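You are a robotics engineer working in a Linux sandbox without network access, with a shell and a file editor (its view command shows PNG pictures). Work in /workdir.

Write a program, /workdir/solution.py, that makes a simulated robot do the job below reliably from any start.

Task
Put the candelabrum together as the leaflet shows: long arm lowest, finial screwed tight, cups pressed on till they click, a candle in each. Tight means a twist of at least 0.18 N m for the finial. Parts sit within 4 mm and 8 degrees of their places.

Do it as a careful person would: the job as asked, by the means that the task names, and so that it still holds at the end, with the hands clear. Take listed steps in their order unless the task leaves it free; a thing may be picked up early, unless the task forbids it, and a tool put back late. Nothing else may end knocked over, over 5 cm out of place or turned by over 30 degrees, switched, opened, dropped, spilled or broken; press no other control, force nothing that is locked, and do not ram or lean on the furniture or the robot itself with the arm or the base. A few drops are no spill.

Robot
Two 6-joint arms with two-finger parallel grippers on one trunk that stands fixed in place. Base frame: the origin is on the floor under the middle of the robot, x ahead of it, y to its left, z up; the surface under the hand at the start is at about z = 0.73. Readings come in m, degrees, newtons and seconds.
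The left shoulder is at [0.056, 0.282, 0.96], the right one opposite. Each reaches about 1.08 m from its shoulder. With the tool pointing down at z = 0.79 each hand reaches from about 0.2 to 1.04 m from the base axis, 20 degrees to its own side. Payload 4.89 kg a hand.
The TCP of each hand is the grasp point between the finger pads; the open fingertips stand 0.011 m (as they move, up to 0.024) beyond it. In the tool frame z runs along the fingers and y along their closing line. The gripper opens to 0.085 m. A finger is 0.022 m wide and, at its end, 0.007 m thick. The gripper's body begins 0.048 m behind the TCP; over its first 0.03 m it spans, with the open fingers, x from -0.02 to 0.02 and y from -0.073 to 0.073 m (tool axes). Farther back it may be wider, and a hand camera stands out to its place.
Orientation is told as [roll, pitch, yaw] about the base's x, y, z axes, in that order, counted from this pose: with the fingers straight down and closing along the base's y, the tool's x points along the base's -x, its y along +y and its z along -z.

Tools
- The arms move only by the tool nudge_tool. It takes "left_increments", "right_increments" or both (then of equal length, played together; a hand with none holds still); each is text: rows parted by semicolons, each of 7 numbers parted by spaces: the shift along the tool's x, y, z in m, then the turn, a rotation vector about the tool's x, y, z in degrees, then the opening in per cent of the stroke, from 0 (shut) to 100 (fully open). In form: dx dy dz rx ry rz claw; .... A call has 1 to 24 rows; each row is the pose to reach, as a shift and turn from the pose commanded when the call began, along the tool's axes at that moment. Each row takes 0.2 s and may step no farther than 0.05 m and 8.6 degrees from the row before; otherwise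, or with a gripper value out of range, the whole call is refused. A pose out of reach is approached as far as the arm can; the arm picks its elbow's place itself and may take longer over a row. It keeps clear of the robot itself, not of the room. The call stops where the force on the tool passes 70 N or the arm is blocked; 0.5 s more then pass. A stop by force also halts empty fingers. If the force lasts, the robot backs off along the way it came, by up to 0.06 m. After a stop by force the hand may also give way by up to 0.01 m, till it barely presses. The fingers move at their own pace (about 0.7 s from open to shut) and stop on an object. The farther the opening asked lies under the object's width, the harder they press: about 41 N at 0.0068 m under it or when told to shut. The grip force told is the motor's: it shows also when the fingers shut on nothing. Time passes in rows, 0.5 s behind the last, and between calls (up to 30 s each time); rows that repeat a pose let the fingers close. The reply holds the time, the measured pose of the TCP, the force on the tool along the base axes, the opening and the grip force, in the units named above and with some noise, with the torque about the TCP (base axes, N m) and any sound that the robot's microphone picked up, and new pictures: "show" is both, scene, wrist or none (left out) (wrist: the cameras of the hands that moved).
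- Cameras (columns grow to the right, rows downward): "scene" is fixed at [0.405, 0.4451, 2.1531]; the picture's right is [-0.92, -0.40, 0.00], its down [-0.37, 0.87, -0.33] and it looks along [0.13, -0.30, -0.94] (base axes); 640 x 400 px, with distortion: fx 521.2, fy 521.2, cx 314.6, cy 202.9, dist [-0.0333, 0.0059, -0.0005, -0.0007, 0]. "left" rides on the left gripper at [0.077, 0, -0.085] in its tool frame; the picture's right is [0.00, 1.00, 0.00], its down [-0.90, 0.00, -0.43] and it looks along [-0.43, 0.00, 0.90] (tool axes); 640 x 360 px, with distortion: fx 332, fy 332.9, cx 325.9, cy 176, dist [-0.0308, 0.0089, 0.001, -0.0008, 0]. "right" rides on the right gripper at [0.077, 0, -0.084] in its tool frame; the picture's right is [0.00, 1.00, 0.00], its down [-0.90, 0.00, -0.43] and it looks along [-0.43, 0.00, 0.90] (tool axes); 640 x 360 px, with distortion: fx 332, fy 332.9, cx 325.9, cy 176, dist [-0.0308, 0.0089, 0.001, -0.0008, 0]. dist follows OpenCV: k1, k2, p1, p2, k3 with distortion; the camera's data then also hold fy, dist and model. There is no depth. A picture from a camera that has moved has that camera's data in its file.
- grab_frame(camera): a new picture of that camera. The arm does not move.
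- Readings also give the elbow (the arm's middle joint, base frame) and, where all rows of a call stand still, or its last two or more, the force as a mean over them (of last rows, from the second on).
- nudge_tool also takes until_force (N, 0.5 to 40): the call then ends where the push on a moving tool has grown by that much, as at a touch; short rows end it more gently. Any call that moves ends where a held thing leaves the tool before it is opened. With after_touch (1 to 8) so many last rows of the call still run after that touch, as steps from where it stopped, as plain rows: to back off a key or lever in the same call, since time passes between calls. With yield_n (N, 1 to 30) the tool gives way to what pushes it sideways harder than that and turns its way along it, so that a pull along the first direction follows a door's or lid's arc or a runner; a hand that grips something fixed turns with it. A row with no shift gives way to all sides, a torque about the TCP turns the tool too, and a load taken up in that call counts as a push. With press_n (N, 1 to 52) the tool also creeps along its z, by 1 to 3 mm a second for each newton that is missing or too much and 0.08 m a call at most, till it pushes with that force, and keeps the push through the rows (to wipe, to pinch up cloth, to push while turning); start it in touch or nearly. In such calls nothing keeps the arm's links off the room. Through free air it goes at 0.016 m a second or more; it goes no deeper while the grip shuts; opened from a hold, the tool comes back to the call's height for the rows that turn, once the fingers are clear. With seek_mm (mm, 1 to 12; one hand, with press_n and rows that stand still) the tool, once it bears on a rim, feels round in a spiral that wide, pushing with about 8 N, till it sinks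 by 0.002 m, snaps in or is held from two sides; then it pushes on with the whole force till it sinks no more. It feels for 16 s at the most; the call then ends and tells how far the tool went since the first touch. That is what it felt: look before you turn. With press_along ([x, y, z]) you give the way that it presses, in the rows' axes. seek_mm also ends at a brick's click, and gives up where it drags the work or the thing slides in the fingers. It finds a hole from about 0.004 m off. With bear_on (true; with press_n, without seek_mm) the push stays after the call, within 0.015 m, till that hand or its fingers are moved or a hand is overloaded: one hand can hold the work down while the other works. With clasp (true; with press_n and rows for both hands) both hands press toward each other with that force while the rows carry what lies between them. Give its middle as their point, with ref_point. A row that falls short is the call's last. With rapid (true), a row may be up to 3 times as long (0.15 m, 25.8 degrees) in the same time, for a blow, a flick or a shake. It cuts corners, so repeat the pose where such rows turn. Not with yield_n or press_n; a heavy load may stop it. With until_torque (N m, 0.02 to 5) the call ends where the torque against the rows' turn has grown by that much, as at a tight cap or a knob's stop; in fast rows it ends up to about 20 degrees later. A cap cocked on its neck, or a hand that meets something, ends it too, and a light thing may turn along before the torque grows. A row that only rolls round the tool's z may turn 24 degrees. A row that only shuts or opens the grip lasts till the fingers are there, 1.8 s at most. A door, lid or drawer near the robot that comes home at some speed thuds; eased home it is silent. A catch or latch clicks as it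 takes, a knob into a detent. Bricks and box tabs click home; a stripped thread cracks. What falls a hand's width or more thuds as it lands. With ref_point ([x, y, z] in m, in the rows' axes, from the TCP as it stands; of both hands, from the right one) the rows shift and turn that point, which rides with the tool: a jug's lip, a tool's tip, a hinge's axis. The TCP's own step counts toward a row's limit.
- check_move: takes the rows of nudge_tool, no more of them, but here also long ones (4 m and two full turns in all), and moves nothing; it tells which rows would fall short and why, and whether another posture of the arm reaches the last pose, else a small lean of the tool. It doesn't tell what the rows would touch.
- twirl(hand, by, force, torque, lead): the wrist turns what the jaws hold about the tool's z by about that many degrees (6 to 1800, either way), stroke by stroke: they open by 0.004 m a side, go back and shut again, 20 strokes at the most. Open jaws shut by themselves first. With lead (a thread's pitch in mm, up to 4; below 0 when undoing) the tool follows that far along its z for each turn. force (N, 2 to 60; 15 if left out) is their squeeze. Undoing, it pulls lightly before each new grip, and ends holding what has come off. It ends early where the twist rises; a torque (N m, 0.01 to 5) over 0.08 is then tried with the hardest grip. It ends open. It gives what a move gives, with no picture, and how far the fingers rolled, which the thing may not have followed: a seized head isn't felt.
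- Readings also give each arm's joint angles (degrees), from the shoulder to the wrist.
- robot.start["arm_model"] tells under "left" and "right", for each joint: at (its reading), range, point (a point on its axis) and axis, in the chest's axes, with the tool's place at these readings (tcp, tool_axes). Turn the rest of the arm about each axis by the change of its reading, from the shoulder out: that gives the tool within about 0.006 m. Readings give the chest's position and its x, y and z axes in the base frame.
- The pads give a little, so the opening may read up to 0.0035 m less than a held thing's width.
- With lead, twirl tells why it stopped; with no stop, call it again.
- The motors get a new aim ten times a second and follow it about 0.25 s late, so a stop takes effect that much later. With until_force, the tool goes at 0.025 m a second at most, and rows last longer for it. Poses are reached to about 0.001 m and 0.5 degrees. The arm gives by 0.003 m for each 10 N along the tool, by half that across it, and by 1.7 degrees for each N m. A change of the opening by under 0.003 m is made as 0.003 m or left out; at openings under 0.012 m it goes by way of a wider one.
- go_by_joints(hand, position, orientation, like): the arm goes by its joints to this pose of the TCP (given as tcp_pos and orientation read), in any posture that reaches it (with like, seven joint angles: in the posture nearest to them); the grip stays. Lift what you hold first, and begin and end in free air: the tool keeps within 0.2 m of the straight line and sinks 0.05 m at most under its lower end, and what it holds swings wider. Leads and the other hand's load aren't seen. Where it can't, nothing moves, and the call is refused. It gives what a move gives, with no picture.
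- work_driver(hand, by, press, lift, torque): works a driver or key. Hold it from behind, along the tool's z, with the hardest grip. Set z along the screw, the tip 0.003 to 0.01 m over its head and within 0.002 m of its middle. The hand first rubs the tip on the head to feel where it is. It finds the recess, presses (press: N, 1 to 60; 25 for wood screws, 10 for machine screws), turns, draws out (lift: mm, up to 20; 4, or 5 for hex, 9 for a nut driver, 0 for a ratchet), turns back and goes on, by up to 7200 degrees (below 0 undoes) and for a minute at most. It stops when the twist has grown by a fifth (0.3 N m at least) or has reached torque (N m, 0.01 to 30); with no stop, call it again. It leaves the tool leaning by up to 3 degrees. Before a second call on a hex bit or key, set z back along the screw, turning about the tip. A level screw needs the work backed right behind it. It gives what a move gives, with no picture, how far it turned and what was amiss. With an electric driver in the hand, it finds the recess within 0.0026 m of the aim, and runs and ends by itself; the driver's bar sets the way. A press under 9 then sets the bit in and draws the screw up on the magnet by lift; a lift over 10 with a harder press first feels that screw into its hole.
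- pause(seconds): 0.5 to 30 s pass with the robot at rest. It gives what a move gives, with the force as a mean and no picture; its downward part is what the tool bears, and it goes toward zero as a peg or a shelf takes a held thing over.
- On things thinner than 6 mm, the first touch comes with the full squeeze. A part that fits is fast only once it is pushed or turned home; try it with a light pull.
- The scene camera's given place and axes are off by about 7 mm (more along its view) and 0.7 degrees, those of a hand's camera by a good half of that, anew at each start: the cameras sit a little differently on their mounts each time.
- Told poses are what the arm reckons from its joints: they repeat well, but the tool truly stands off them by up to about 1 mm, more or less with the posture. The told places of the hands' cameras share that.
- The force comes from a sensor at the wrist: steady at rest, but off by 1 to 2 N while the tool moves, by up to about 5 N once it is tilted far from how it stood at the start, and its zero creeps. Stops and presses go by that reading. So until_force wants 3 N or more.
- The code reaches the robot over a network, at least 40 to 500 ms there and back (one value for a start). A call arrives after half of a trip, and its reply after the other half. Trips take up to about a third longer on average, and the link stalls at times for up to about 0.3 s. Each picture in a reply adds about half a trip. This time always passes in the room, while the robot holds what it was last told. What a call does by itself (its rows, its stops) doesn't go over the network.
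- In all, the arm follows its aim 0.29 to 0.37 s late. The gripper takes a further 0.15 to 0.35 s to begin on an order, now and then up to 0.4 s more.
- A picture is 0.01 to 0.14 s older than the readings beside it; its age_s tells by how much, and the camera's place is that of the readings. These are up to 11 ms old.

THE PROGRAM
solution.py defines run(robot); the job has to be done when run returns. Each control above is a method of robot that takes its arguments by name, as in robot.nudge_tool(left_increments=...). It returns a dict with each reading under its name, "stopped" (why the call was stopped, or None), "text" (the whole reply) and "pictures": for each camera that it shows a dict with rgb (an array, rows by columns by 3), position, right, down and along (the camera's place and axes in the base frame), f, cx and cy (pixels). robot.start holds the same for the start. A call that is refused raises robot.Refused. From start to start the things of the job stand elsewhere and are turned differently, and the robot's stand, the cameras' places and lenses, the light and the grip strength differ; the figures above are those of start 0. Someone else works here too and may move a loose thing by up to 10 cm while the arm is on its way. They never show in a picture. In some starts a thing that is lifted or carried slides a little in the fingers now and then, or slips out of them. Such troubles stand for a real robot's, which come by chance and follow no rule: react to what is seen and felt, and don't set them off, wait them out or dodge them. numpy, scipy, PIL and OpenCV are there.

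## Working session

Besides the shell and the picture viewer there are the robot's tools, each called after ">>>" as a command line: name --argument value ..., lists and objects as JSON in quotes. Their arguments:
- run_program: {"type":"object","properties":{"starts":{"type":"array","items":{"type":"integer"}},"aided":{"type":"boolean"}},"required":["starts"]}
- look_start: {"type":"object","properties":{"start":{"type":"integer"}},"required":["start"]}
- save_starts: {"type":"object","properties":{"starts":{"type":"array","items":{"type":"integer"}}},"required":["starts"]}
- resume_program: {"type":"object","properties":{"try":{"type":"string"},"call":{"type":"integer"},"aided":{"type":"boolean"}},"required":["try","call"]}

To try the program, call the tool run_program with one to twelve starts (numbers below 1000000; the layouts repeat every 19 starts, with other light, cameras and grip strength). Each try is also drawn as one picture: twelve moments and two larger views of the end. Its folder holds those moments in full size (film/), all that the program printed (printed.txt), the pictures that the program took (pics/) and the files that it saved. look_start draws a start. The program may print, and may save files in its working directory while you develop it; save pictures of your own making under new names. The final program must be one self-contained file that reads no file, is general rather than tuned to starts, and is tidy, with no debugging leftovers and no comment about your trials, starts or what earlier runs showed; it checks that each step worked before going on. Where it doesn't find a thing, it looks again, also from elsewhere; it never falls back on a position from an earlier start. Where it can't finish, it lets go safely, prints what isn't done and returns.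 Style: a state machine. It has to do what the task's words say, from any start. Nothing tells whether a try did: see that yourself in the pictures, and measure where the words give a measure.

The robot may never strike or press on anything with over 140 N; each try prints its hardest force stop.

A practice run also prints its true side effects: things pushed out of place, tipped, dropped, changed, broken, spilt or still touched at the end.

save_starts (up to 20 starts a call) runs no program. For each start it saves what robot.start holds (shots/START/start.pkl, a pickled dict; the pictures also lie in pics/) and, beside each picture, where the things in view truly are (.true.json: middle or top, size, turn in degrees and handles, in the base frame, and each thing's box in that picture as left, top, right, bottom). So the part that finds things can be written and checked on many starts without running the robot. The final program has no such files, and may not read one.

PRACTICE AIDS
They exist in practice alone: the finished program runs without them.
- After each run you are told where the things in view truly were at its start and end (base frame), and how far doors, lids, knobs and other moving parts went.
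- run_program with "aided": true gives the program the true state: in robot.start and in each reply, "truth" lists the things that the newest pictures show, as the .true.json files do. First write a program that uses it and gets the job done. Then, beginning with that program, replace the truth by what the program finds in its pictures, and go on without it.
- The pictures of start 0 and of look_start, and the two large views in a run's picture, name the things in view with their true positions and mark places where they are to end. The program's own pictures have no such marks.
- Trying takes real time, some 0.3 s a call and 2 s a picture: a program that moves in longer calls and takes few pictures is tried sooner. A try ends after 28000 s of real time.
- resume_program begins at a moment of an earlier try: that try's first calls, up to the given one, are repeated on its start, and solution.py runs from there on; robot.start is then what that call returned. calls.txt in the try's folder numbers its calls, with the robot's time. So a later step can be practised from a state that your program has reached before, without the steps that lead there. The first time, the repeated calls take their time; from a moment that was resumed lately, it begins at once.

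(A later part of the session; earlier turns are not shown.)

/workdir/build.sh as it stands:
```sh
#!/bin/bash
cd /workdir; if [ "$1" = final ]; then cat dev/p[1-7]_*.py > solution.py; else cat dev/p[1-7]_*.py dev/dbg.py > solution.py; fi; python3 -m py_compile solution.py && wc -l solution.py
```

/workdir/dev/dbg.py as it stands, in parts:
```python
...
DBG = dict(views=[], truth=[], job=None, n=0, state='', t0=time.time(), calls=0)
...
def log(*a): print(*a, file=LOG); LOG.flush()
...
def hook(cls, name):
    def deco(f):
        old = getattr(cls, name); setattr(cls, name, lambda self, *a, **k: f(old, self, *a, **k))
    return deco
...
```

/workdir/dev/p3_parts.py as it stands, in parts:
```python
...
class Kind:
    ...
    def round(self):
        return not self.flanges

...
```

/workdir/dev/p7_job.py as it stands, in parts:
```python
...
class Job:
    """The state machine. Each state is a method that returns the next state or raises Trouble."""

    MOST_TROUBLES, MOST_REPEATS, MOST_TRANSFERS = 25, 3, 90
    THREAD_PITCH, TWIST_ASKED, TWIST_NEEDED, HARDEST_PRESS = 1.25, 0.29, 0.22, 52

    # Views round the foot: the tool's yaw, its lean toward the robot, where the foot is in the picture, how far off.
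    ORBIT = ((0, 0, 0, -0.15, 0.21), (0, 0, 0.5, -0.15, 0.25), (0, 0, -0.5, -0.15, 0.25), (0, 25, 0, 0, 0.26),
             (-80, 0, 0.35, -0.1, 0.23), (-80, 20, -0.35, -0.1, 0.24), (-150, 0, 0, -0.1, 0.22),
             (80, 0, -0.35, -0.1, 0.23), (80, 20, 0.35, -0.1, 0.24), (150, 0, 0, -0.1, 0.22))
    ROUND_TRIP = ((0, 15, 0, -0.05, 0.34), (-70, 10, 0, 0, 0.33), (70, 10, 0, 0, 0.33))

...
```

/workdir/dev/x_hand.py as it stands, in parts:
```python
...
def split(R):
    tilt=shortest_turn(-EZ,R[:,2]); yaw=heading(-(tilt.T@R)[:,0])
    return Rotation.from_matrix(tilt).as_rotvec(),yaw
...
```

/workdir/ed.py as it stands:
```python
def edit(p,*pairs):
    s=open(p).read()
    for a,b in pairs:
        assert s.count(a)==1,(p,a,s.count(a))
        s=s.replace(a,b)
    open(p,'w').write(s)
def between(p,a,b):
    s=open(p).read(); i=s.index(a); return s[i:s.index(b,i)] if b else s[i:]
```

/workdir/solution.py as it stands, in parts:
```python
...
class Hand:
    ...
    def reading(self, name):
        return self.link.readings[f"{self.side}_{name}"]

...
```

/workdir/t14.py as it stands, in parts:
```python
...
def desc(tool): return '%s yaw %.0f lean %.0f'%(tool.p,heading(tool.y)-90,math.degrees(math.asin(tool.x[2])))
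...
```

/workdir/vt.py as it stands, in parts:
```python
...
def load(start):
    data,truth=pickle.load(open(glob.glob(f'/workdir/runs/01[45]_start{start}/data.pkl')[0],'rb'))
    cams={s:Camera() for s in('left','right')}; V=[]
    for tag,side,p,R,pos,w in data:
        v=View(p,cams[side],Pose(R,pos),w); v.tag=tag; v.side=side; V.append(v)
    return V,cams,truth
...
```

View /workdir/v/a.png

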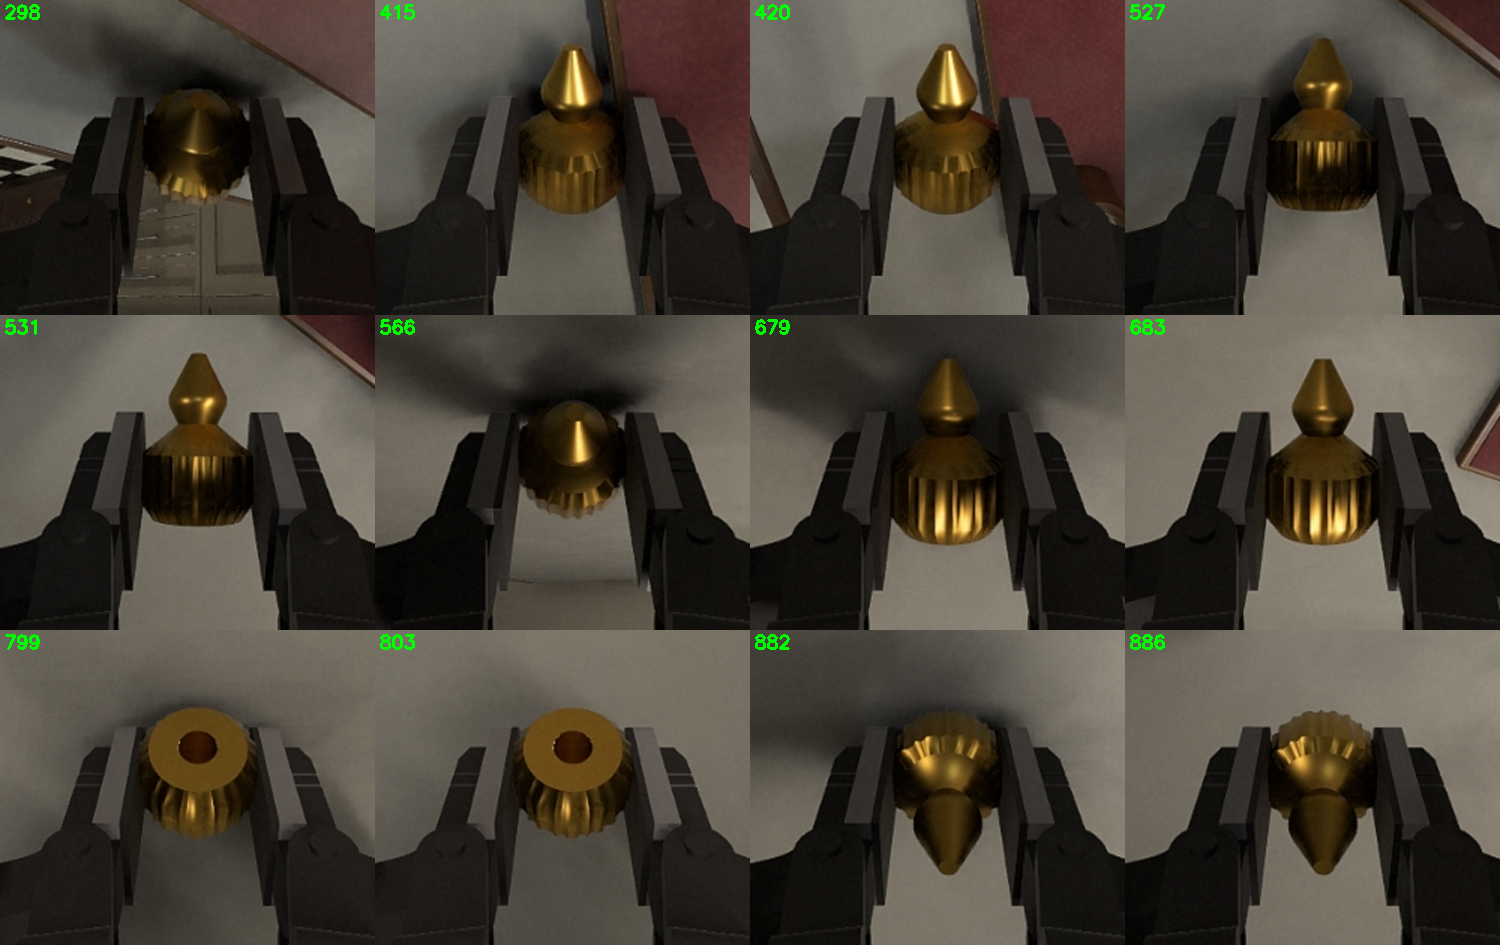

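```bash
cd /workdir && for d in runs/02[2-8]_*; do if grep -q "^PLAN finial tilt \(8\|9\|1[01]\)[0-9]" $d/log.txt 2>/dev/null; then echo "$(basename $d) L$(( ${d##*start} % 19 ))"; grep -E "^PLAN finial|TROUBLE.*finial|FORCED" $d/log.txt | grep -B1 -A0 -E "finial" | grep -v "^--" | cut -c1-120 | head -8; fi; done 2>/dev/null | head -90; ls runs/031_start403/pics/*.png | sed 's/.*\///; s/_.*//' | sort -n | awk '$1>280 && $1<720' | tr '\n' ' '; echo; grep grab_frame runs/031_start403/calls.txt | awk '$1>280 && $1<720{printf "%s ",$1}'
```

```text
024_start304 L0
PLAN finial tilt 113 right cost 24.3 [597.0 -115.4 761.8] yaw -20 lean 0 -> ('[600.0 -20.0 729.8]', 90)
PLAN finial tilt 90 right cost 13.2 [600.6 -11.7 752.4] yaw 90 lean 58 -> ('[540.0 -60.0 729.8]', None)
PLAN finial tilt 0 left cost 1.5 [540.0 -60.0 757.4] yaw -30 lean 0 -> seat [762.4 24.6 827.8]
!! TROUBLE #314 v64 APPROACH the finial is not where it was
PLAN finial tilt 0 left cost 1.6 [605.6 -105.3 757.4] yaw -30 lean 0 -> seat [762.6 24.7 827.2]
024_start306 L2
PLAN finial tilt 90 right cost 14.0 [500.7 -284.7 766.0] yaw 82 lean -36 -> ('[680.0 -540.0 730.5]', None)
PLAN finial tilt 0 right cost 1.4 [680.5 -539.6 758.1] yaw -30 lean 0 -> seat [599.3 -45.9 828.9]
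024_start310 L6
PLAN finial tilt 90 right cost 26.8 [569.2 -322.8 764.8] yaw 48 lean 12 -> ('[560.0 -500.0 730.4]', 270)
PLAN finial tilt 90 right cost 12.6 [560.1 -508.8 753.3] yaw -90 lean 58 -> ('[560.0 -500.0 730.4]', None)
PLAN finial tilt 0 right cost 1.3 [560.4 -499.9 758.0] yaw -30 lean 0 -> seat [673.4 -110.3 829.0]
024_start311 L7
PLAN finial tilt 90 right cost 29.9 [455.9 -210.9 767.4] yaw 9 lean -24 -> ('[480.0 -380.0 730.1]', 300)
PLAN finial tilt 90 right cost 12.5 [484.8 -387.6 752.8] yaw -60 lean 58 -> ('[480.0 -380.0 730.1]', None)
PLAN finial tilt 0 right cost 1.2 [480.1 -379.6 757.7] yaw -15 lean 0 -> seat [535.2 97.4 828.7]
024_start312 L8
PLAN finial tilt 90 right cost 18.2 [663.8 -316.7 763.5] yaw 4 lean 48 -> ('[620.0 -600.0 730.2]', None)
PLAN finial tilt 0 right cost 1.5 [618.8 -599.6 757.9] yaw -30 lean 0 -> seat [714.6 -79.9 828.6]
024_start313 L9
PLAN finial tilt 90 right cost 16.4 [507.0 -180.4 765.8] yaw 153 lean -36 -> ('[520.0 -460.0 730.3]', None)
PLAN finial tilt 0 right cost 1.3 [520.2 -460.2 757.9] yaw -15 lean 0 -> seat [623.8 7.7 828.3]
024_start315 L11
PLAN finial tilt 90 right cost 13.2 [656.7 -213.8 765.8] yaw -13 lean -36 -> ('[660.0 -460.0 730.2]', None)
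PLAN finial tilt 0 right cost 1.5 [659.7 -460.0 757.8] yaw -15 lean 0 -> seat [806.1 0.8 828.6]
024_start316 L12
PLAN finial tilt 90 right cost 16.2 [694.8 -204.3 765.2] yaw 109 lean -36 -> ('[560.0 -100.0 729.7]', None)
PLAN finial tilt 0 right cost 1.4 [559.5 -99.5 757.3] yaw 15 lean 0 -> seat [730.4 -56.7 828.0]
024_start318 L14
PLAN finial tilt 90 right cost 20.1 [650.2 -293.7 764.6] yaw 12 lean 0 -> ('[640.0 -180.0 729.8]', 120)
PLAN finial tilt 90 right cost 13.8 [636.1 -172.6 752.4] yaw 120 lean 58 -> ('[660.0 -540.0 729.8]', None)
PLAN finial tilt 0 right cost 1.6 [660.3 -539.6 757.5] yaw -30 lean 0 -> seat [768.0 -106.0 827.7]
024_start320 L16
PLAN finial tilt 113 right cost 20.9 [559.8 -245.0 756.2] yaw -29 lean 0 -> ('[660.0 -440.0 730.3]', 300)
PLAN finial tilt 90 right cost 13.3 [664.4 -447.5 753.3] yaw -60 lean 58 -> ('[620.0 -500.0 730.3]', None)
PLAN finial tilt 0 right cost 1.8 [620.1 -500.0 758.0] yaw -15 lean 0 -> seat [774.4 71.0 829.0]
!! TROUBLE #334 v65 CARRY the finial slipped out of the right hand
PLAN finial tilt 0 right cost 2.1 [651.8 -383.3 758.0] yaw -15 lean 0 -> seat [774.6 70.7 828.2]
024_start321 L17
PLAN finial tilt 113 right cost 23.0 [450.9 -389.1 752.7] yaw -105 lean 58 -> ('[520.0 -540.0 729.8]', None)
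PLAN finial tilt 0 right cost 1.3 [514.3 -537.3 757.4] yaw -30 lean 0 -> seat [600.1 -102.2 827.7]
024_start322 L18
PLAN finial tilt 90 right cost 12.8 [603.5 -255.1 765.0] yaw 5 lean -36 -> ('[600.0 -540.0 729.5]', None)
PLAN finial tilt 0 right cost 1.3 [600.3 -539.6 757.1] yaw -30 lean 0 -> seat [689.5 -104.8 827.7]
027_start324 L1
PLAN finial tilt 90 right cost 14.9 [483.3 -216.6 761.5] yaw 132 lean 58   -> ('[560.0 -500.0 730.6]', None)
PLAN finial tilt 0 right cost 1.3 [560.7 -500.5 758.3] yaw -30 lean 0   -> seat [571.3 -87.5 828.8]
!! TROUBLE #304 v61 CARRY the finial slipped out of the right hand
PLAN finial tilt 113 right cost 20.9 [491.2 -579.2 756.5] yaw 48 lean 0   -> ('[560.0 -660.0 730.6]', 150)
PLAN finial tilt 90 right cost 12.9 [556.5 -658.4 758.0] yaw -30 lean -36   -> ('[600.0 -540.0 730.6]', None)
PLAN finial tilt 0 right cost 1.4 [600.0 -540.1 758.3] yaw -30 lean 0   -> seat [571.3 -87.9 828.1]
027_start326 L3
PLAN finial tilt 90 right cost 19.6 [580.6 -346.0 764.8] yaw 47 lean 0   -> ('[500.0 -540.0 730.1]', 150)
PLAN finial tilt 90 right cost 12.6 [495.8 -537.8 758.0] yaw -30 lean -36   -> ('[500.0 -540.0 730.1]', None)
PLAN finial tilt 0 right cost 1.3 [500.5 -539.6 757.7] yaw -30 lean 0   -> seat [650.6 -60.7 828.7]
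027_start327 L4
PLAN finial tilt 90 right cost 15.2 [524.1 -304.5 757.4] yaw -133 lean -36   -> ('[560.0 -540.0 729.8]', None)
PLAN finial tilt 0 right cost 1.4 [560.4 -540.1 757.4] yaw -30 lean 0   -> seat [677.2 -63.4 828.3]
027_start328 L5
PLAN finial tilt 90 right cost 16.4 [707.6 -292.5 763.5] yaw 1 lean 48   -> ('[660.0 -600.0 730.3]', None)
PLAN finial tilt 0 right cost 1.4 [659.2 -599.9 757.9] yaw -30 lean 0   -> seat [755.8 -60.7 828.9]
027_start330 L7
PLAN finial tilt 90 right cost 27.7 [474.3 -203.1 763.8] yaw 29 lean 48  askew -> ('[520.0 -440.0 730.6]', None)
PLAN finial tilt 0 right cost 1.3 [519.6 -439.6 758.2] yaw -15 lean 0   -> seat [535.7 97.6 828.9]
027_start333 L10
PLAN finial tilt 90 right cost 18.0 [466.4 -272.5 764.2] yaw 92 lean 0   -> ('[480.0 -540.0 729.4]', 120)
PLAN finial tilt 90 right cost 12.5 [477.8 -536.1 757.0] yaw -60 lean -36   -> ('[480.0 -540.0 729.4]', None)
PLAN finial tilt 0 right cost 1.1 [480.0 -540.0 757.1] yaw -30 lean 0   -> seat [539.6 -74.5 827.7]
027_start336 L13
PLAN finial tilt 90 right cost 23.6 [634.9 -277.6 766.5] yaw 34 lean -36   -> ('[560.0 -540.0 731.0]', None)
   FORCED DROP at [661.1 85.4 913.5]
PLAN finial tilt 0 right cost 1.3 [560.4 -538.8 758.6] yaw -30 lean 0   -> seat [709.0 -129.4 828.6]
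027_start338 L15
PLAN finial tilt 90 right cost 12.7 [502.1 -108.1 766.1] yaw 62 lean -36   -> ('[480.0 -420.0 730.6]', None)
PLAN finial tilt 0 right cost 1.2 [480.7 -420.1 758.2] yaw -15 lean 0   -> seat [576.8 46.5 828.7]
027_start342 L0
PLAN finial tilt 113 left cost 25.2 [597.6 -114.4 761.6] yaw -20 lean 0   -> ('[520.0 -100.0 729.6]', 210)
PLAN finial tilt 90 right cost 13.0 [516.2 -102.1 756.9] yaw 30 lean -36   -> ('[560.0 -440.0 729.6]', None)
   FORCED DROP at [551.0 -377.5 869.9]
!! TROUBLE #294 v61 CARRY the finial slipped out of the right hand
PLAN finial tilt 113 right cost 34.9 [585.4 -390.5 759.1] yaw 31 lean -12  askew -> ('[560.0 -520.0 729.6]', 270)
PLAN finial tilt 90 right cost 12.9 [559.9 -529.0 753.1] yaw -90 lean 58   -> ('[560.0 -520.0 729.6]', None)
PLAN finial tilt 90 right cost 12.9 [557.3 -529.9 752.5] yaw -106 lean 58   -> ('[560.0 -520.0 729.6]', None)
PLAN finial tilt 0 right cost 1.6 [560.3 -520.1 757.2] yaw -30 lean 0   -> seat [762.9 26.7 826.5]
027_start344 L2
PLAN finial tilt 90 right cost 13.8 [499.6 -285.2 765.4] yaw 80 lean -36   -> ('[620.0 -540.0 729.9]', None)
   FORCED DROP at [588.4 -476.9 879.5]
!! TROUBLE #308 v61 CARRY the finial slipped out of the right hand
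PLAN finial tilt 113 right cost 37.7 [634.8 -474.3 758.3] yaw -115 lean 24  askew -> ('[660.0 -560.0 729.9]', 150)
283 286 298 310 313 316 319 322 325 329 332 335 341 344 348 351 354 357 360 363 366 372 376 379 387 391 394 401 404 415 420 430 433 436 439 442 446 449 452 459 462 465 468 472 475 478 481 486 490 493 501 505 508 514 517 527 531 536 552 555 566 577 580 583 586 589 592 595 598 601 607 611 614 617 620 623 626 629 632 637 641 645 652 656 659 665 668 679 683 693 696 700 703 706 709 712 715 718 
282 285 288 291 294 300 303 306 309 312 315 318 321 324 329 333 336 343 347 350 356 359 370 374 384 387 390 393 396 399 402 405 412 415 418 421 424 427 430 433 438 442 445 452 456 459 464 467 477 481 486 501 504 515 525 528 531 534 537 540 543 546 549 555 558 561 564 567 570 573 576 579 584 588 591 598 602 605 610 613 624 628 638 641 644 647 650 653 656 659 662 668 671 674 677 680 683 686 689 692 697 701 704 711 715 718 
```

```bash
cd /workdir && python3 - <<'EOF'
from ed import *
edit('dev/p7_job.py',("MOST_TROUBLES, MOST_REPEATS, MOST_TRANSFERS = 25, 3, 90","MOST_TROUBLES, MOST_REPEATS, MOST_TRANSFERS = 35, 7, 100"))
EOF
cat > dev/e20.py <<'EOF'

@hook(Hand, 'play')
def _(old, self, poses, **k):
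    try: return old(self, poses, **k)
    finally:
        if self.load and DBG['state'] in ('GRASP', 'CARRY'): log('     hold #%d' % DBG['calls'], self.load.kind.name, len(poses), desc(self.pose), 'w %.1f' % (self.width * 1000), 'grip', self.reading('grip_force'), self.reading('force'))
EOF
./build.sh; cat dev/e20.py >> solution.py
```

```text
2221 solution.py
```

>>> run_program --starts '[400,403,404]' --aided true

```text
start 400: the program ran to its end; ended at 2544 s after 1396 calls; force stops 0; side effects: none; picture: runs/032_start400/film.png
truly, at the start (base frame, m): candelabrum foot middle [0.571, -0.087, 0.785], turned -16.0 degrees; long arm middle [0.658, 0.134, 0.761], turned -75.0 degrees; short arm middle [0.558, 0.383, 0.765], turned 95.0 degrees; drip pan middle [0.476, 0.331, 0.751], turned -88.0 degrees; dinner candle middle [0.475, -0.385, 0.788], turned -87.0 degrees; drip pan middle [0.478, 0.265, 0.751], turned -88.0 degrees; dinner candle middle [0.532, -0.382, 0.788], turned -87.0 degrees; drip pan middle [0.481, 0.2, 0.751], turned -88.0 degrees; dinner candle middle [0.589, -0.378, 0.788], turned -87.0 degrees; drip pan middle [0.484, 0.134, 0.751], turned -88.0 degrees; dinner candle middle [0.646, -0.375, 0.788], turned -87.0 degrees; finial middle [0.489, -0.222, 0.751], turned -137.0 degrees; candle cup middle [0.451, -0.296, 0.752], turned -24.0 degrees; candle cup middle [0.503, -0.272, 0.752], turned -86.0 degrees; candle cup middle [0.625, -0.289, 0.752], turned 76.0 degrees; candle cup middle [0.752, -0.276, 0.744], turned 106.0 degrees
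truly, at the end (base frame, m): candelabrum foot middle [0.625, -0.115, 0.785], turned -15.0 degrees; long arm middle [0.625, -0.115, 0.823], turned -105.0 degrees; short arm middle [0.626, -0.115, 0.842], turned -15.0 degrees; drip pan middle [0.559, -0.097, 0.861], turned -158.0 degrees; dinner candle middle [0.691, -0.131, 0.926], turned -57.0 degrees; drip pan middle [0.599, -0.216, 0.837], turned -79.0 degrees; dinner candle middle [0.653, -0.014, 0.902], turned -42.0 degrees; drip pan middle [0.652, -0.014, 0.837], turned -67.0 degrees; dinner candle middle [0.598, -0.216, 0.902], turned -68.0 degrees; drip pan middle [0.691, -0.131, 0.861], turned -76.0 degrees; dinner candle middle [0.56, -0.097, 0.926], turned -48.0 degrees; finial middle [0.625, -0.115, 0.848], turned 80.0 degrees; candle cup middle [0.653, -0.013, 0.854], turned -117.0 degrees; candle cup middle [0.691, -0.132, 0.878], turned -136.0 degrees; candle cup middle [0.56, -0.097, 0.878], turned 105.0 degrees; candle cup middle [0.598, -0.216, 0.854], turned 85.0 degrees
Trouble in the step 'look over the whole table': the pictures of the foot do not agree.
The candelabrum is together.

start 403: the program ran to its end; ended at 2434 s after 1531 calls; force stops 0; side effects: none; picture: runs/032_start403/film.png
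truly, at the start (base frame, m): candelabrum foot middle [0.677, -0.063, 0.785], turned -22.0 degrees; long arm middle [0.807, 0.182, 0.757], turned 66.0 degrees; short arm middle [0.668, 0.21, 0.766], turned -93.0 degrees; drip pan middle [0.588, 0.312, 0.751], turned -93.0 degrees; dinner candle middle [0.585, -0.42, 0.788], turned -90.0 degrees; drip pan middle [0.585, 0.246, 0.751], turned -93.0 degrees; dinner candle middle [0.642, -0.42, 0.788], turned -90.0 degrees; drip pan middle [0.582, 0.181, 0.751], turned -93.0 degrees; dinner candle middle [0.699, -0.42, 0.788], turned -90.0 degrees; drip pan middle [0.579, 0.115, 0.751], turned -93.0 degrees; dinner candle middle [0.756, -0.42, 0.788], turned -90.0 degrees; finial middle [0.522, -0.308, 0.743], turned 138.0 degrees; candle cup middle [0.627, -0.287, 0.752], turned 100.0 degrees; candle cup middle [0.677, -0.256, 0.752], turned 67.0 degrees; candle cup middle [0.757, -0.341, 0.752], turned -29.0 degrees; candle cup middle [0.834, -0.302, 0.744], turned -174.0 degrees
truly, at the end (base frame, m): candelabrum foot middle [0.677, -0.063, 0.785], turned -22.0 degrees; long arm middle [0.677, -0.063, 0.823], turned -111.0 degrees; short arm middle [0.677, -0.063, 0.842], turned -21.0 degrees; drip pan middle [0.714, 0.035, 0.837], turned -157.0 degrees; dinner candle middle [0.741, -0.087, 0.926], turned -53.0 degrees; drip pan middle [0.613, -0.039, 0.861], turned -92.0 degrees; dinner candle middle [0.714, 0.035, 0.902], turned -42.0 degrees; drip pan middle [0.639, -0.161, 0.837], turned -125.0 degrees; dinner candle middle [0.64, -0.16, 0.902], turned -66.0 degrees; drip pan middle [0.741, -0.087, 0.861], turned -118.0 degrees; dinner candle middle [0.614, -0.038, 0.926], turned -49.0 degrees; finial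 middle [0.677, -0.063, 0.848], turned -167.0 degrees; candle cup middle [0.714, 0.035, 0.854], turned 113.0 degrees; candle cup middle [0.741, -0.087, 0.878], turned 116.0 degrees; candle cup middle [0.614, -0.039, 0.878], turned -101.0 degrees; candle cup middle [0.64, -0.161, 0.854], turned -142.0 degrees
Trouble in the step 'hover over a part and measure it': the long arm is not where it was.
Trouble in the step 'lower it onto the table': the cup slipped out of the right hand.
The candelabrum is together.

start 404: the program ran to its end; ended at 2685 s after 1653 calls; force stops 0; side effects: none; picture: runs/032_start404/film.png
truly, at the start (base frame, m): candelabrum foot middle [0.756, -0.06, 0.785], turned 117.0 degrees; long arm middle [0.905, 0.111, 0.754], turned -76.0 degrees; short arm middle [0.775, 0.178, 0.766], turned 70.0 degrees; drip pan middle [0.69, 0.302, 0.751], turned -97.0 degrees; dinner candle middle [0.685, -0.42, 0.788], turned -90.0 degrees; drip pan middle [0.682, 0.237, 0.751], turned -97.0 degrees; dinner candle middle [0.742, -0.42, 0.788], turned -90.0 degrees; drip pan middle [0.675, 0.171, 0.751], turned -97.0 degrees; dinner candle middle [0.799, -0.42, 0.788], turned -90.0 degrees; drip pan middle [0.667, 0.105, 0.751], turned -97.0 degrees; dinner candle middle [0.856, -0.42, 0.788], turned -90.0 degrees; finial middle [0.701, -0.293, 0.751], turned 92.0 degrees; candle cup middle [0.702, -0.241, 0.752], turned -15.0 degrees; candle cup middle [0.913, -0.477, 0.744], turned 166.0 degrees; candle cup middle [0.795, -0.308, 0.752], turned 136.0 degrees; candle cup middle [0.925, -0.304, 0.744], turned 126.0 degrees
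truly, at the end (base frame, m): candelabrum foot middle [0.767, -0.131, 0.785], turned 105.0 degrees; long arm middle [0.767, -0.131, 0.823], turned -75.0 degrees; short arm middle [0.767, -0.131, 0.842], turned 15.0 degrees; drip pan middle [0.74, -0.029, 0.837], turned -160.0 degrees; dinner candle middle [0.833, -0.112, 0.926], turned -61.0 degrees; drip pan middle [0.702, -0.148, 0.861], turned -160.0 degrees; dinner candle middle [0.794, -0.233, 0.902], turned -76.0 degrees; drip pan middle [0.794, -0.232, 0.837], turned -126.0 degrees; dinner candle middle [0.741, -0.029, 0.902], turned -58.0 degrees; drip pan middle [0.832, -0.113, 0.861], turned -136.0 degrees; dinner candle middle [0.702, -0.149, 0.926], turned -60.0 degrees; finial middle [0.767, -0.131, 0.848], turned 26.0 degrees; candle cup middle [0.833, -0.113, 0.878], turned -134.0 degrees; candle cup middle [0.74, -0.029, 0.854], turned 155.0 degrees; candle cup middle [0.702, -0.149, 0.878], turned -118.0 degrees; candle cup middle [0.794, -0.232, 0.854], turned -134.0 degrees
Trouble in the step 'look over the whole table': the pictures of the foot do not agree.
Trouble in the step 'decide on the next step': no long arm can be got at.
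Trouble in the step 'take it and lift it': the finial slipped out of the right hand.
The candelabrum is together.
```

```bash
cd /workdir; for s in 403 404; do echo == $s; grep -B5 -E "TROUBLE.*slipped" runs/032_start$s/log.txt | cut -c1-170; done; echo; grep -vE "hold #|shows" runs/032_start404/log.txt | grep -E "long arm|SURVEY|TROUBLE|PLAN" | cut -c1-200 | head -20; grep -h "twist held" runs/032_*/log.txt
```

```text
== 403
     hold #770 cup 2 [697.7 -264.1 898.3] yaw -23 lean 48 w 27.3 grip 42.0 [0.6, 0.9, -3.0]
     hold #771 cup 15 [755.9 -540.0 898.0] yaw -0 lean -38 w 27.3 grip 41.7 [1.0, 1.8, 0.0]
     hold #772 cup 2 [756.4 -540.3 836.5] yaw -0 lean -38 w 27.3 grip 41.4 [0.4, 0.9, -0.3]
SET_DOWN #772 t=1326 cpu=191
   v143 load same 0.85 score 0.67 moved [0.0 0.0 0.0] 0.0 deg err [-2.1 0.8 0.4] tilt 6/4
!! TROUBLE #777 v144 SET_DOWN the cup slipped out of the right hand
== 404
PLAN finial tilt 0 right cost 1.5 [699.8 -620.2 758.3] yaw -30 lean 0   -> seat [767.0 -130.5 828.7]
APPROACH #568 t=918 cpu=194
   v126 seen finial 0.66 [700.6 -620.3 751.2] tilt 0 err [0.0 0.3 0.1] tilt 1/0 -> err [-0.4 0.7 1.2] tilt 0/0
   v127 load same 0.00 score 0.69 moved [-0.1 -0.1 0.0] 0.0 deg err [-0.3 -0.2 0.2] tilt 0/0
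     hold #589 finial 6 [700.2 -619.8 784.3] yaw -30 lean 0 w 24.5 grip 1.5 [0.0, 0.9, -0.4]
!! TROUBLE #589 v128 GRASP the finial slipped out of the right hand

SURVEY #0 t=0 cpu=1
!! TROUBLE #102 v28 SURVEY the pictures of the foot do not agree
SURVEY #105 t=142 cpu=10
   v40 seen long arm 0.81 [903.9 112.0 754.4] tilt 4 err [-1.1 1.0 0.4] tilt 4/3 yaw 0.0 -> err [-1.1 1.0 0.4] tilt 4/3 yaw 0.0
   found [('cup', 0.92, 90), ('drip pan', 0.89, 0), ('drip pan', 0.88, 0), ('drip pan', 0.85, 0), ('cup', 0.84, 72), ('drip pan', 0.83, 0), ('cup', 0.82, 90), ('long arm', 0.81, 4), ('cup', 0.78, 90),
PLAN cup tilt 90 right cost 27.7 [697.4 -257.0 768.4] yaw 75 lean -24   -> ('[760.0 -540.0 730.8]', None)
!! TROUBLE #273 v68 CHOOSE no long arm can be got at
SURVEY #276 t=431 cpu=87
   v75 seen long arm 0.82 [904.2 112.1 754.2] tilt 4 err [-0.8 1.1 0.2] tilt 4/3 yaw -0.3 -> err [-0.8 1.1 0.2] tilt 4/3 yaw -0.3
   found [('cup', 0.89, 90), ('drip pan', 0.89, 0), ('drip pan', 0.88, 0), ('drip pan', 0.86, 0), ('cup', 0.85, 0), ('drip pan', 0.83, 0), ('cup', 0.83, 90), ('long arm', 0.82, 4), ('finial', 0.78, 90
PLAN long arm tilt 4 left cost 8.0 [903.4 116.8 762.1] yaw -76 lean -9   -> seat [766.9 -130.2 800.7]
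   v102 seen long arm 0.90 [904.7 111.9 754.2] tilt 2 err [-0.3 0.9 0.2] tilt 2/3 yaw -0.2 -> err [-0.3 0.9 0.2] tilt 2/3 yaw -0.2
PLAN short arm tilt 1 right cost 6.6 [773.1 175.0 766.2] yaw 70 lean -12   -> seat [766.9 -129.8 814.7]
PLAN finial tilt 90 right cost 18.9 [695.3 -292.1 765.4] yaw 1 lean 0   -> ('[760.0 -660.0 730.7]', 270)
PLAN finial tilt 90 right cost 13.3 [760.0 -667.9 753.4] yaw -90 lean 58   -> ('[700.0 -620.0 730.7]', None)
PLAN finial tilt 0 right cost 1.5 [699.8 -620.2 758.3] yaw -30 lean 0   -> seat [767.0 -130.5 828.7]
!! TROUBLE #589 v128 GRASP the finial slipped out of the right hand
SURVEY #592 t=951 cpu=196
PLAN finial tilt 0 right cost 1.8 [700.0 -619.9 758.3] yaw 15 lean 0   -> seat [766.6 -129.9 828.3]
PLAN drip pan tilt 0 right cost 1.5 [666.5 106.3 764.3] yaw 45 lean 0   -> seat [832.7 -112.8 858.6]
   twist held 0.30 13 calls
   twist held 0.32 10 calls
   twist held 0.29 21 calls
```

View /workdir/runs/031_start404/film.png

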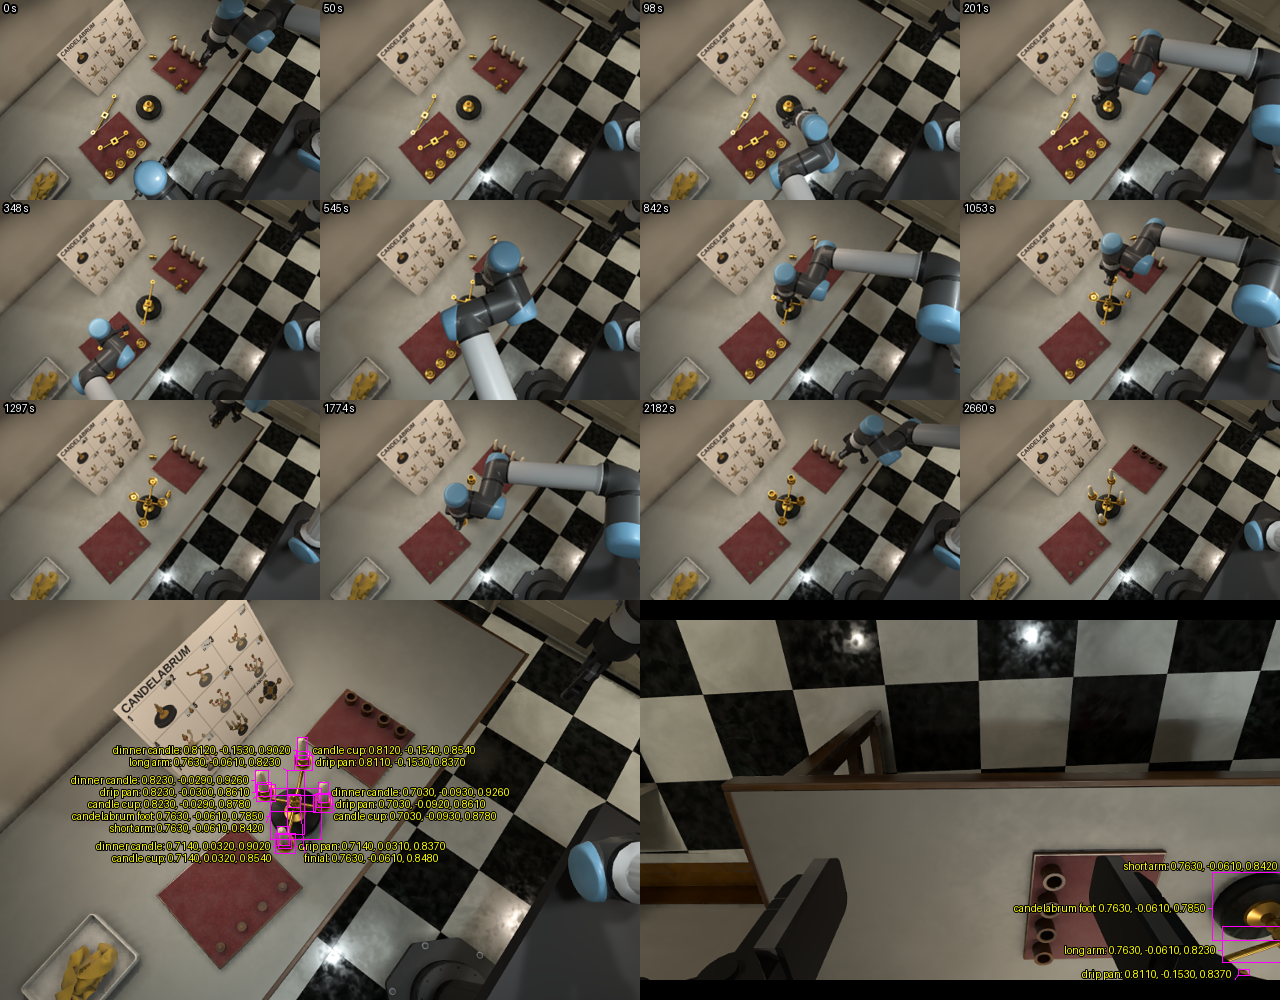

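```bash
cd /workdir && python3 - <<'EOF'
import json,glob,numpy as np
for run in ('031_start404','031_start400'):
    fs=sorted(glob.glob(f'/workdir/runs/{run}/pics/*t.json'),key=lambda f:int(f.split('/')[-1].split('_')[0]))
    D=[(f.split('/')[-1][:-5],json.load(open(f))) for f in fs]
    sv=[abs(d['position'][2]-1.125)<0.006 for _,d in D]
    for k in range(6,len(D)-5):
        if all(sv[k:k+5]) and not sv[k-1]:
            print(run,'survey at',D[k][0])
            for n,d in D[k-7:k]: print('   ',n,d['position'],np.round(d['along'],2),np.round(d['right'],2))
EOF
```

```text
031_start404 survey at 313_right
    254_left [0.7481, 0.1054, 0.919] [ 0.14  0.41 -0.9 ] [-0.94  0.34  0.01]
    258_left [0.6835, -0.0948, 0.9947] [ 0.39  0.2  -0.9 ] [-0.45  0.89  0.  ]
    266_left [0.6863, -0.0944, 0.9641] [ 0.38  0.2  -0.9 ] [-0.45  0.89 -0.  ]
    276_left [0.6843, -0.095, 0.9952] [ 0.39  0.2  -0.9 ] [-0.45  0.89  0.  ]
    284_right [0.6213, -0.3441, 0.9304] [ 0.2   0.74 -0.64] [-0.96  0.26  0.01]
    287_right [0.6697, -0.3574, 0.885] [ 0.2   0.74 -0.64] [-0.96  0.26  0.01]
    302_right [0.6698, -0.36, 0.8135] [ 0.2   0.73 -0.65] [-0.96  0.26  0.  ]
031_start404 survey at 837_right
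    778_right [0.6447, -0.5194, 0.9254] [ 0.41 -0.11 -0.9 ] [ 0.26  0.97 -0.  ]
    786_right [0.6444, -0.5191, 0.8551] [ 0.41 -0.11 -0.9 ] [ 0.26  0.97 -0.  ]
    790_right [0.6448, -0.5189, 0.9253] [ 0.41 -0.11 -0.9 ] [ 0.26  0.97 -0.  ]
    795_right [0.7458, -0.063, 1.0568] [ 0.38  0.19 -0.9 ] [-0.46  0.89 -0.  ]
    802_right [0.7479, -0.0651, 1.008] [ 0.38  0.2  -0.9 ] [-0.46  0.89  0.01]
    813_right [0.7476, -0.0655, 1.057] [ 0.39  0.19 -0.9 ] [-0.45  0.89 -0.01]
    820_right [0.7672, -0.0584, 1.0184] [ 0.27  0.14 -0.95] [-0.46  0.89 -0.  ]
031_start404 survey at 1397_right
    1239_left [0.636, 0.0522, 1.0528] [ 0.41 -0.11 -0.9 ] [0.26 0.97 0.  ]
    1251_right [0.7376, -0.1734, 1.0508] [ 0.41  0.11 -0.91] [-0.26  0.97  0.  ]
    1306_right [0.7471, -0.0072, 1.0754] [ 0.42 -0.12 -0.9 ] [ 0.26  0.97 -0.  ]
    1340_right [0.6263, -0.1119, 1.0748] [ 0.42  0.11 -0.9 ] [-0.26  0.97 -0.  ]
    1373_right [0.6022, -0.346, 0.9987] [ 0.59 -0.16 -0.79] [0.26 0.97 0.  ]
    1376_right [0.5892, -0.394, 0.9532] [ 0.59 -0.16 -0.79] [0.26 0.97 0.  ]
    1387_right [0.5901, -0.395, 0.8838] [ 0.59 -0.16 -0.79] [0.26 0.97 0.  ]
031_start400 survey at 681_right
    617_right [0.6718, -0.2457, 0.9546] [ 0.41  0.12 -0.9 ] [-0.28  0.96  0.  ]
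    620_right [0.6854, -0.2937, 0.9098] [ 0.41  0.12 -0.9 ] [-0.28  0.96  0.  ]
    635_right [0.6862, -0.2955, 0.8411] [ 0.41  0.12 -0.9 ] [-0.28  0.96  0.  ]
    639_right [0.6867, -0.2954, 0.9112] [ 0.41  0.12 -0.9 ] [-0.28  0.96  0.  ]
    644_right [0.7796, -0.3115, 0.9112] [-0.   -0.43 -0.9 ] [ 1.  0. -0.]
    658_right [0.3692, -0.3567, 0.9642] [ 0.18  0.39 -0.9 ] [-0.91  0.41 -0.  ]
    661_right [0.4149, -0.3775, 0.9195] [ 0.18  0.39 -0.9 ] [-0.91  0.41 -0.  ]
```

```bash
cd /workdir && python3 - <<'EOF'
import cv2,numpy as np
ims=[]
for run,n in [(404,795),(404,802),(404,813),(404,820),(400,658),(400,661)]:
    im=cv2.imread(f'/workdir/runs/031_start{run}/pics/{n}_right.png'); cv2.putText(im,f'{run}:{n}',(4,18),0,0.6,(0,255,0),2); ims.append(im)
cv2.imwrite('/workdir/v/a.png',np.vstack([np.hstack(ims[i:i+2]) for i in range(0,6,2)]))
EOF
sed -n 795,838p runs/031_start404/calls.txt | tr '\n' '|'
```

```text
795 1389.6 s pause|796 1389.7 s grab_frame|797 1391.8 s nudge_tool|798 1393.0 s pause|799 1393.2 s grab_frame|800 1394.6 s nudge_tool|801 1399.0 s nudge_tool|802 1400.6 s nudge_tool|803 1402.3 s nudge_tool|804 1403.5 s nudge_tool|805 1404.8 s pause|806 1404.9 s grab_frame|807 1407.1 s nudge_tool|808 1408.3 s pause|809 1408.5 s grab_frame|810 1411.4 s nudge_tool|811 1412.7 s pause|812 1412.8 s grab_frame|813 1415.2 s nudge_tool|814 1416.5 s pause|815 1416.7 s grab_frame|816 1419.5 s nudge_tool|817 1420.8 s pause|818 1421.0 s grab_frame|819 1423.0 s nudge_tool|820 1424.2 s pause|821 1424.4 s grab_frame|822 1426.9 s nudge_tool|823 1428.2 s pause|824 1428.4 s grab_frame|825 1430.5 s nudge_tool|826 1431.8 s pause|827 1432.0 s grab_frame|828 1438.8 s nudge_tool|829 1439.9 s nudge_tool|830 1442.6 s nudge_tool|831 1443.8 s pause|832 1444.0 s grab_frame|833 1447.0 s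 nudge_tool|834 1448.0 s nudge_tool|835 1449.3 s pause|836 1449.4 s grab_frame|837 1455.2 s nudge_tool|838 1456.4 s pause|
```

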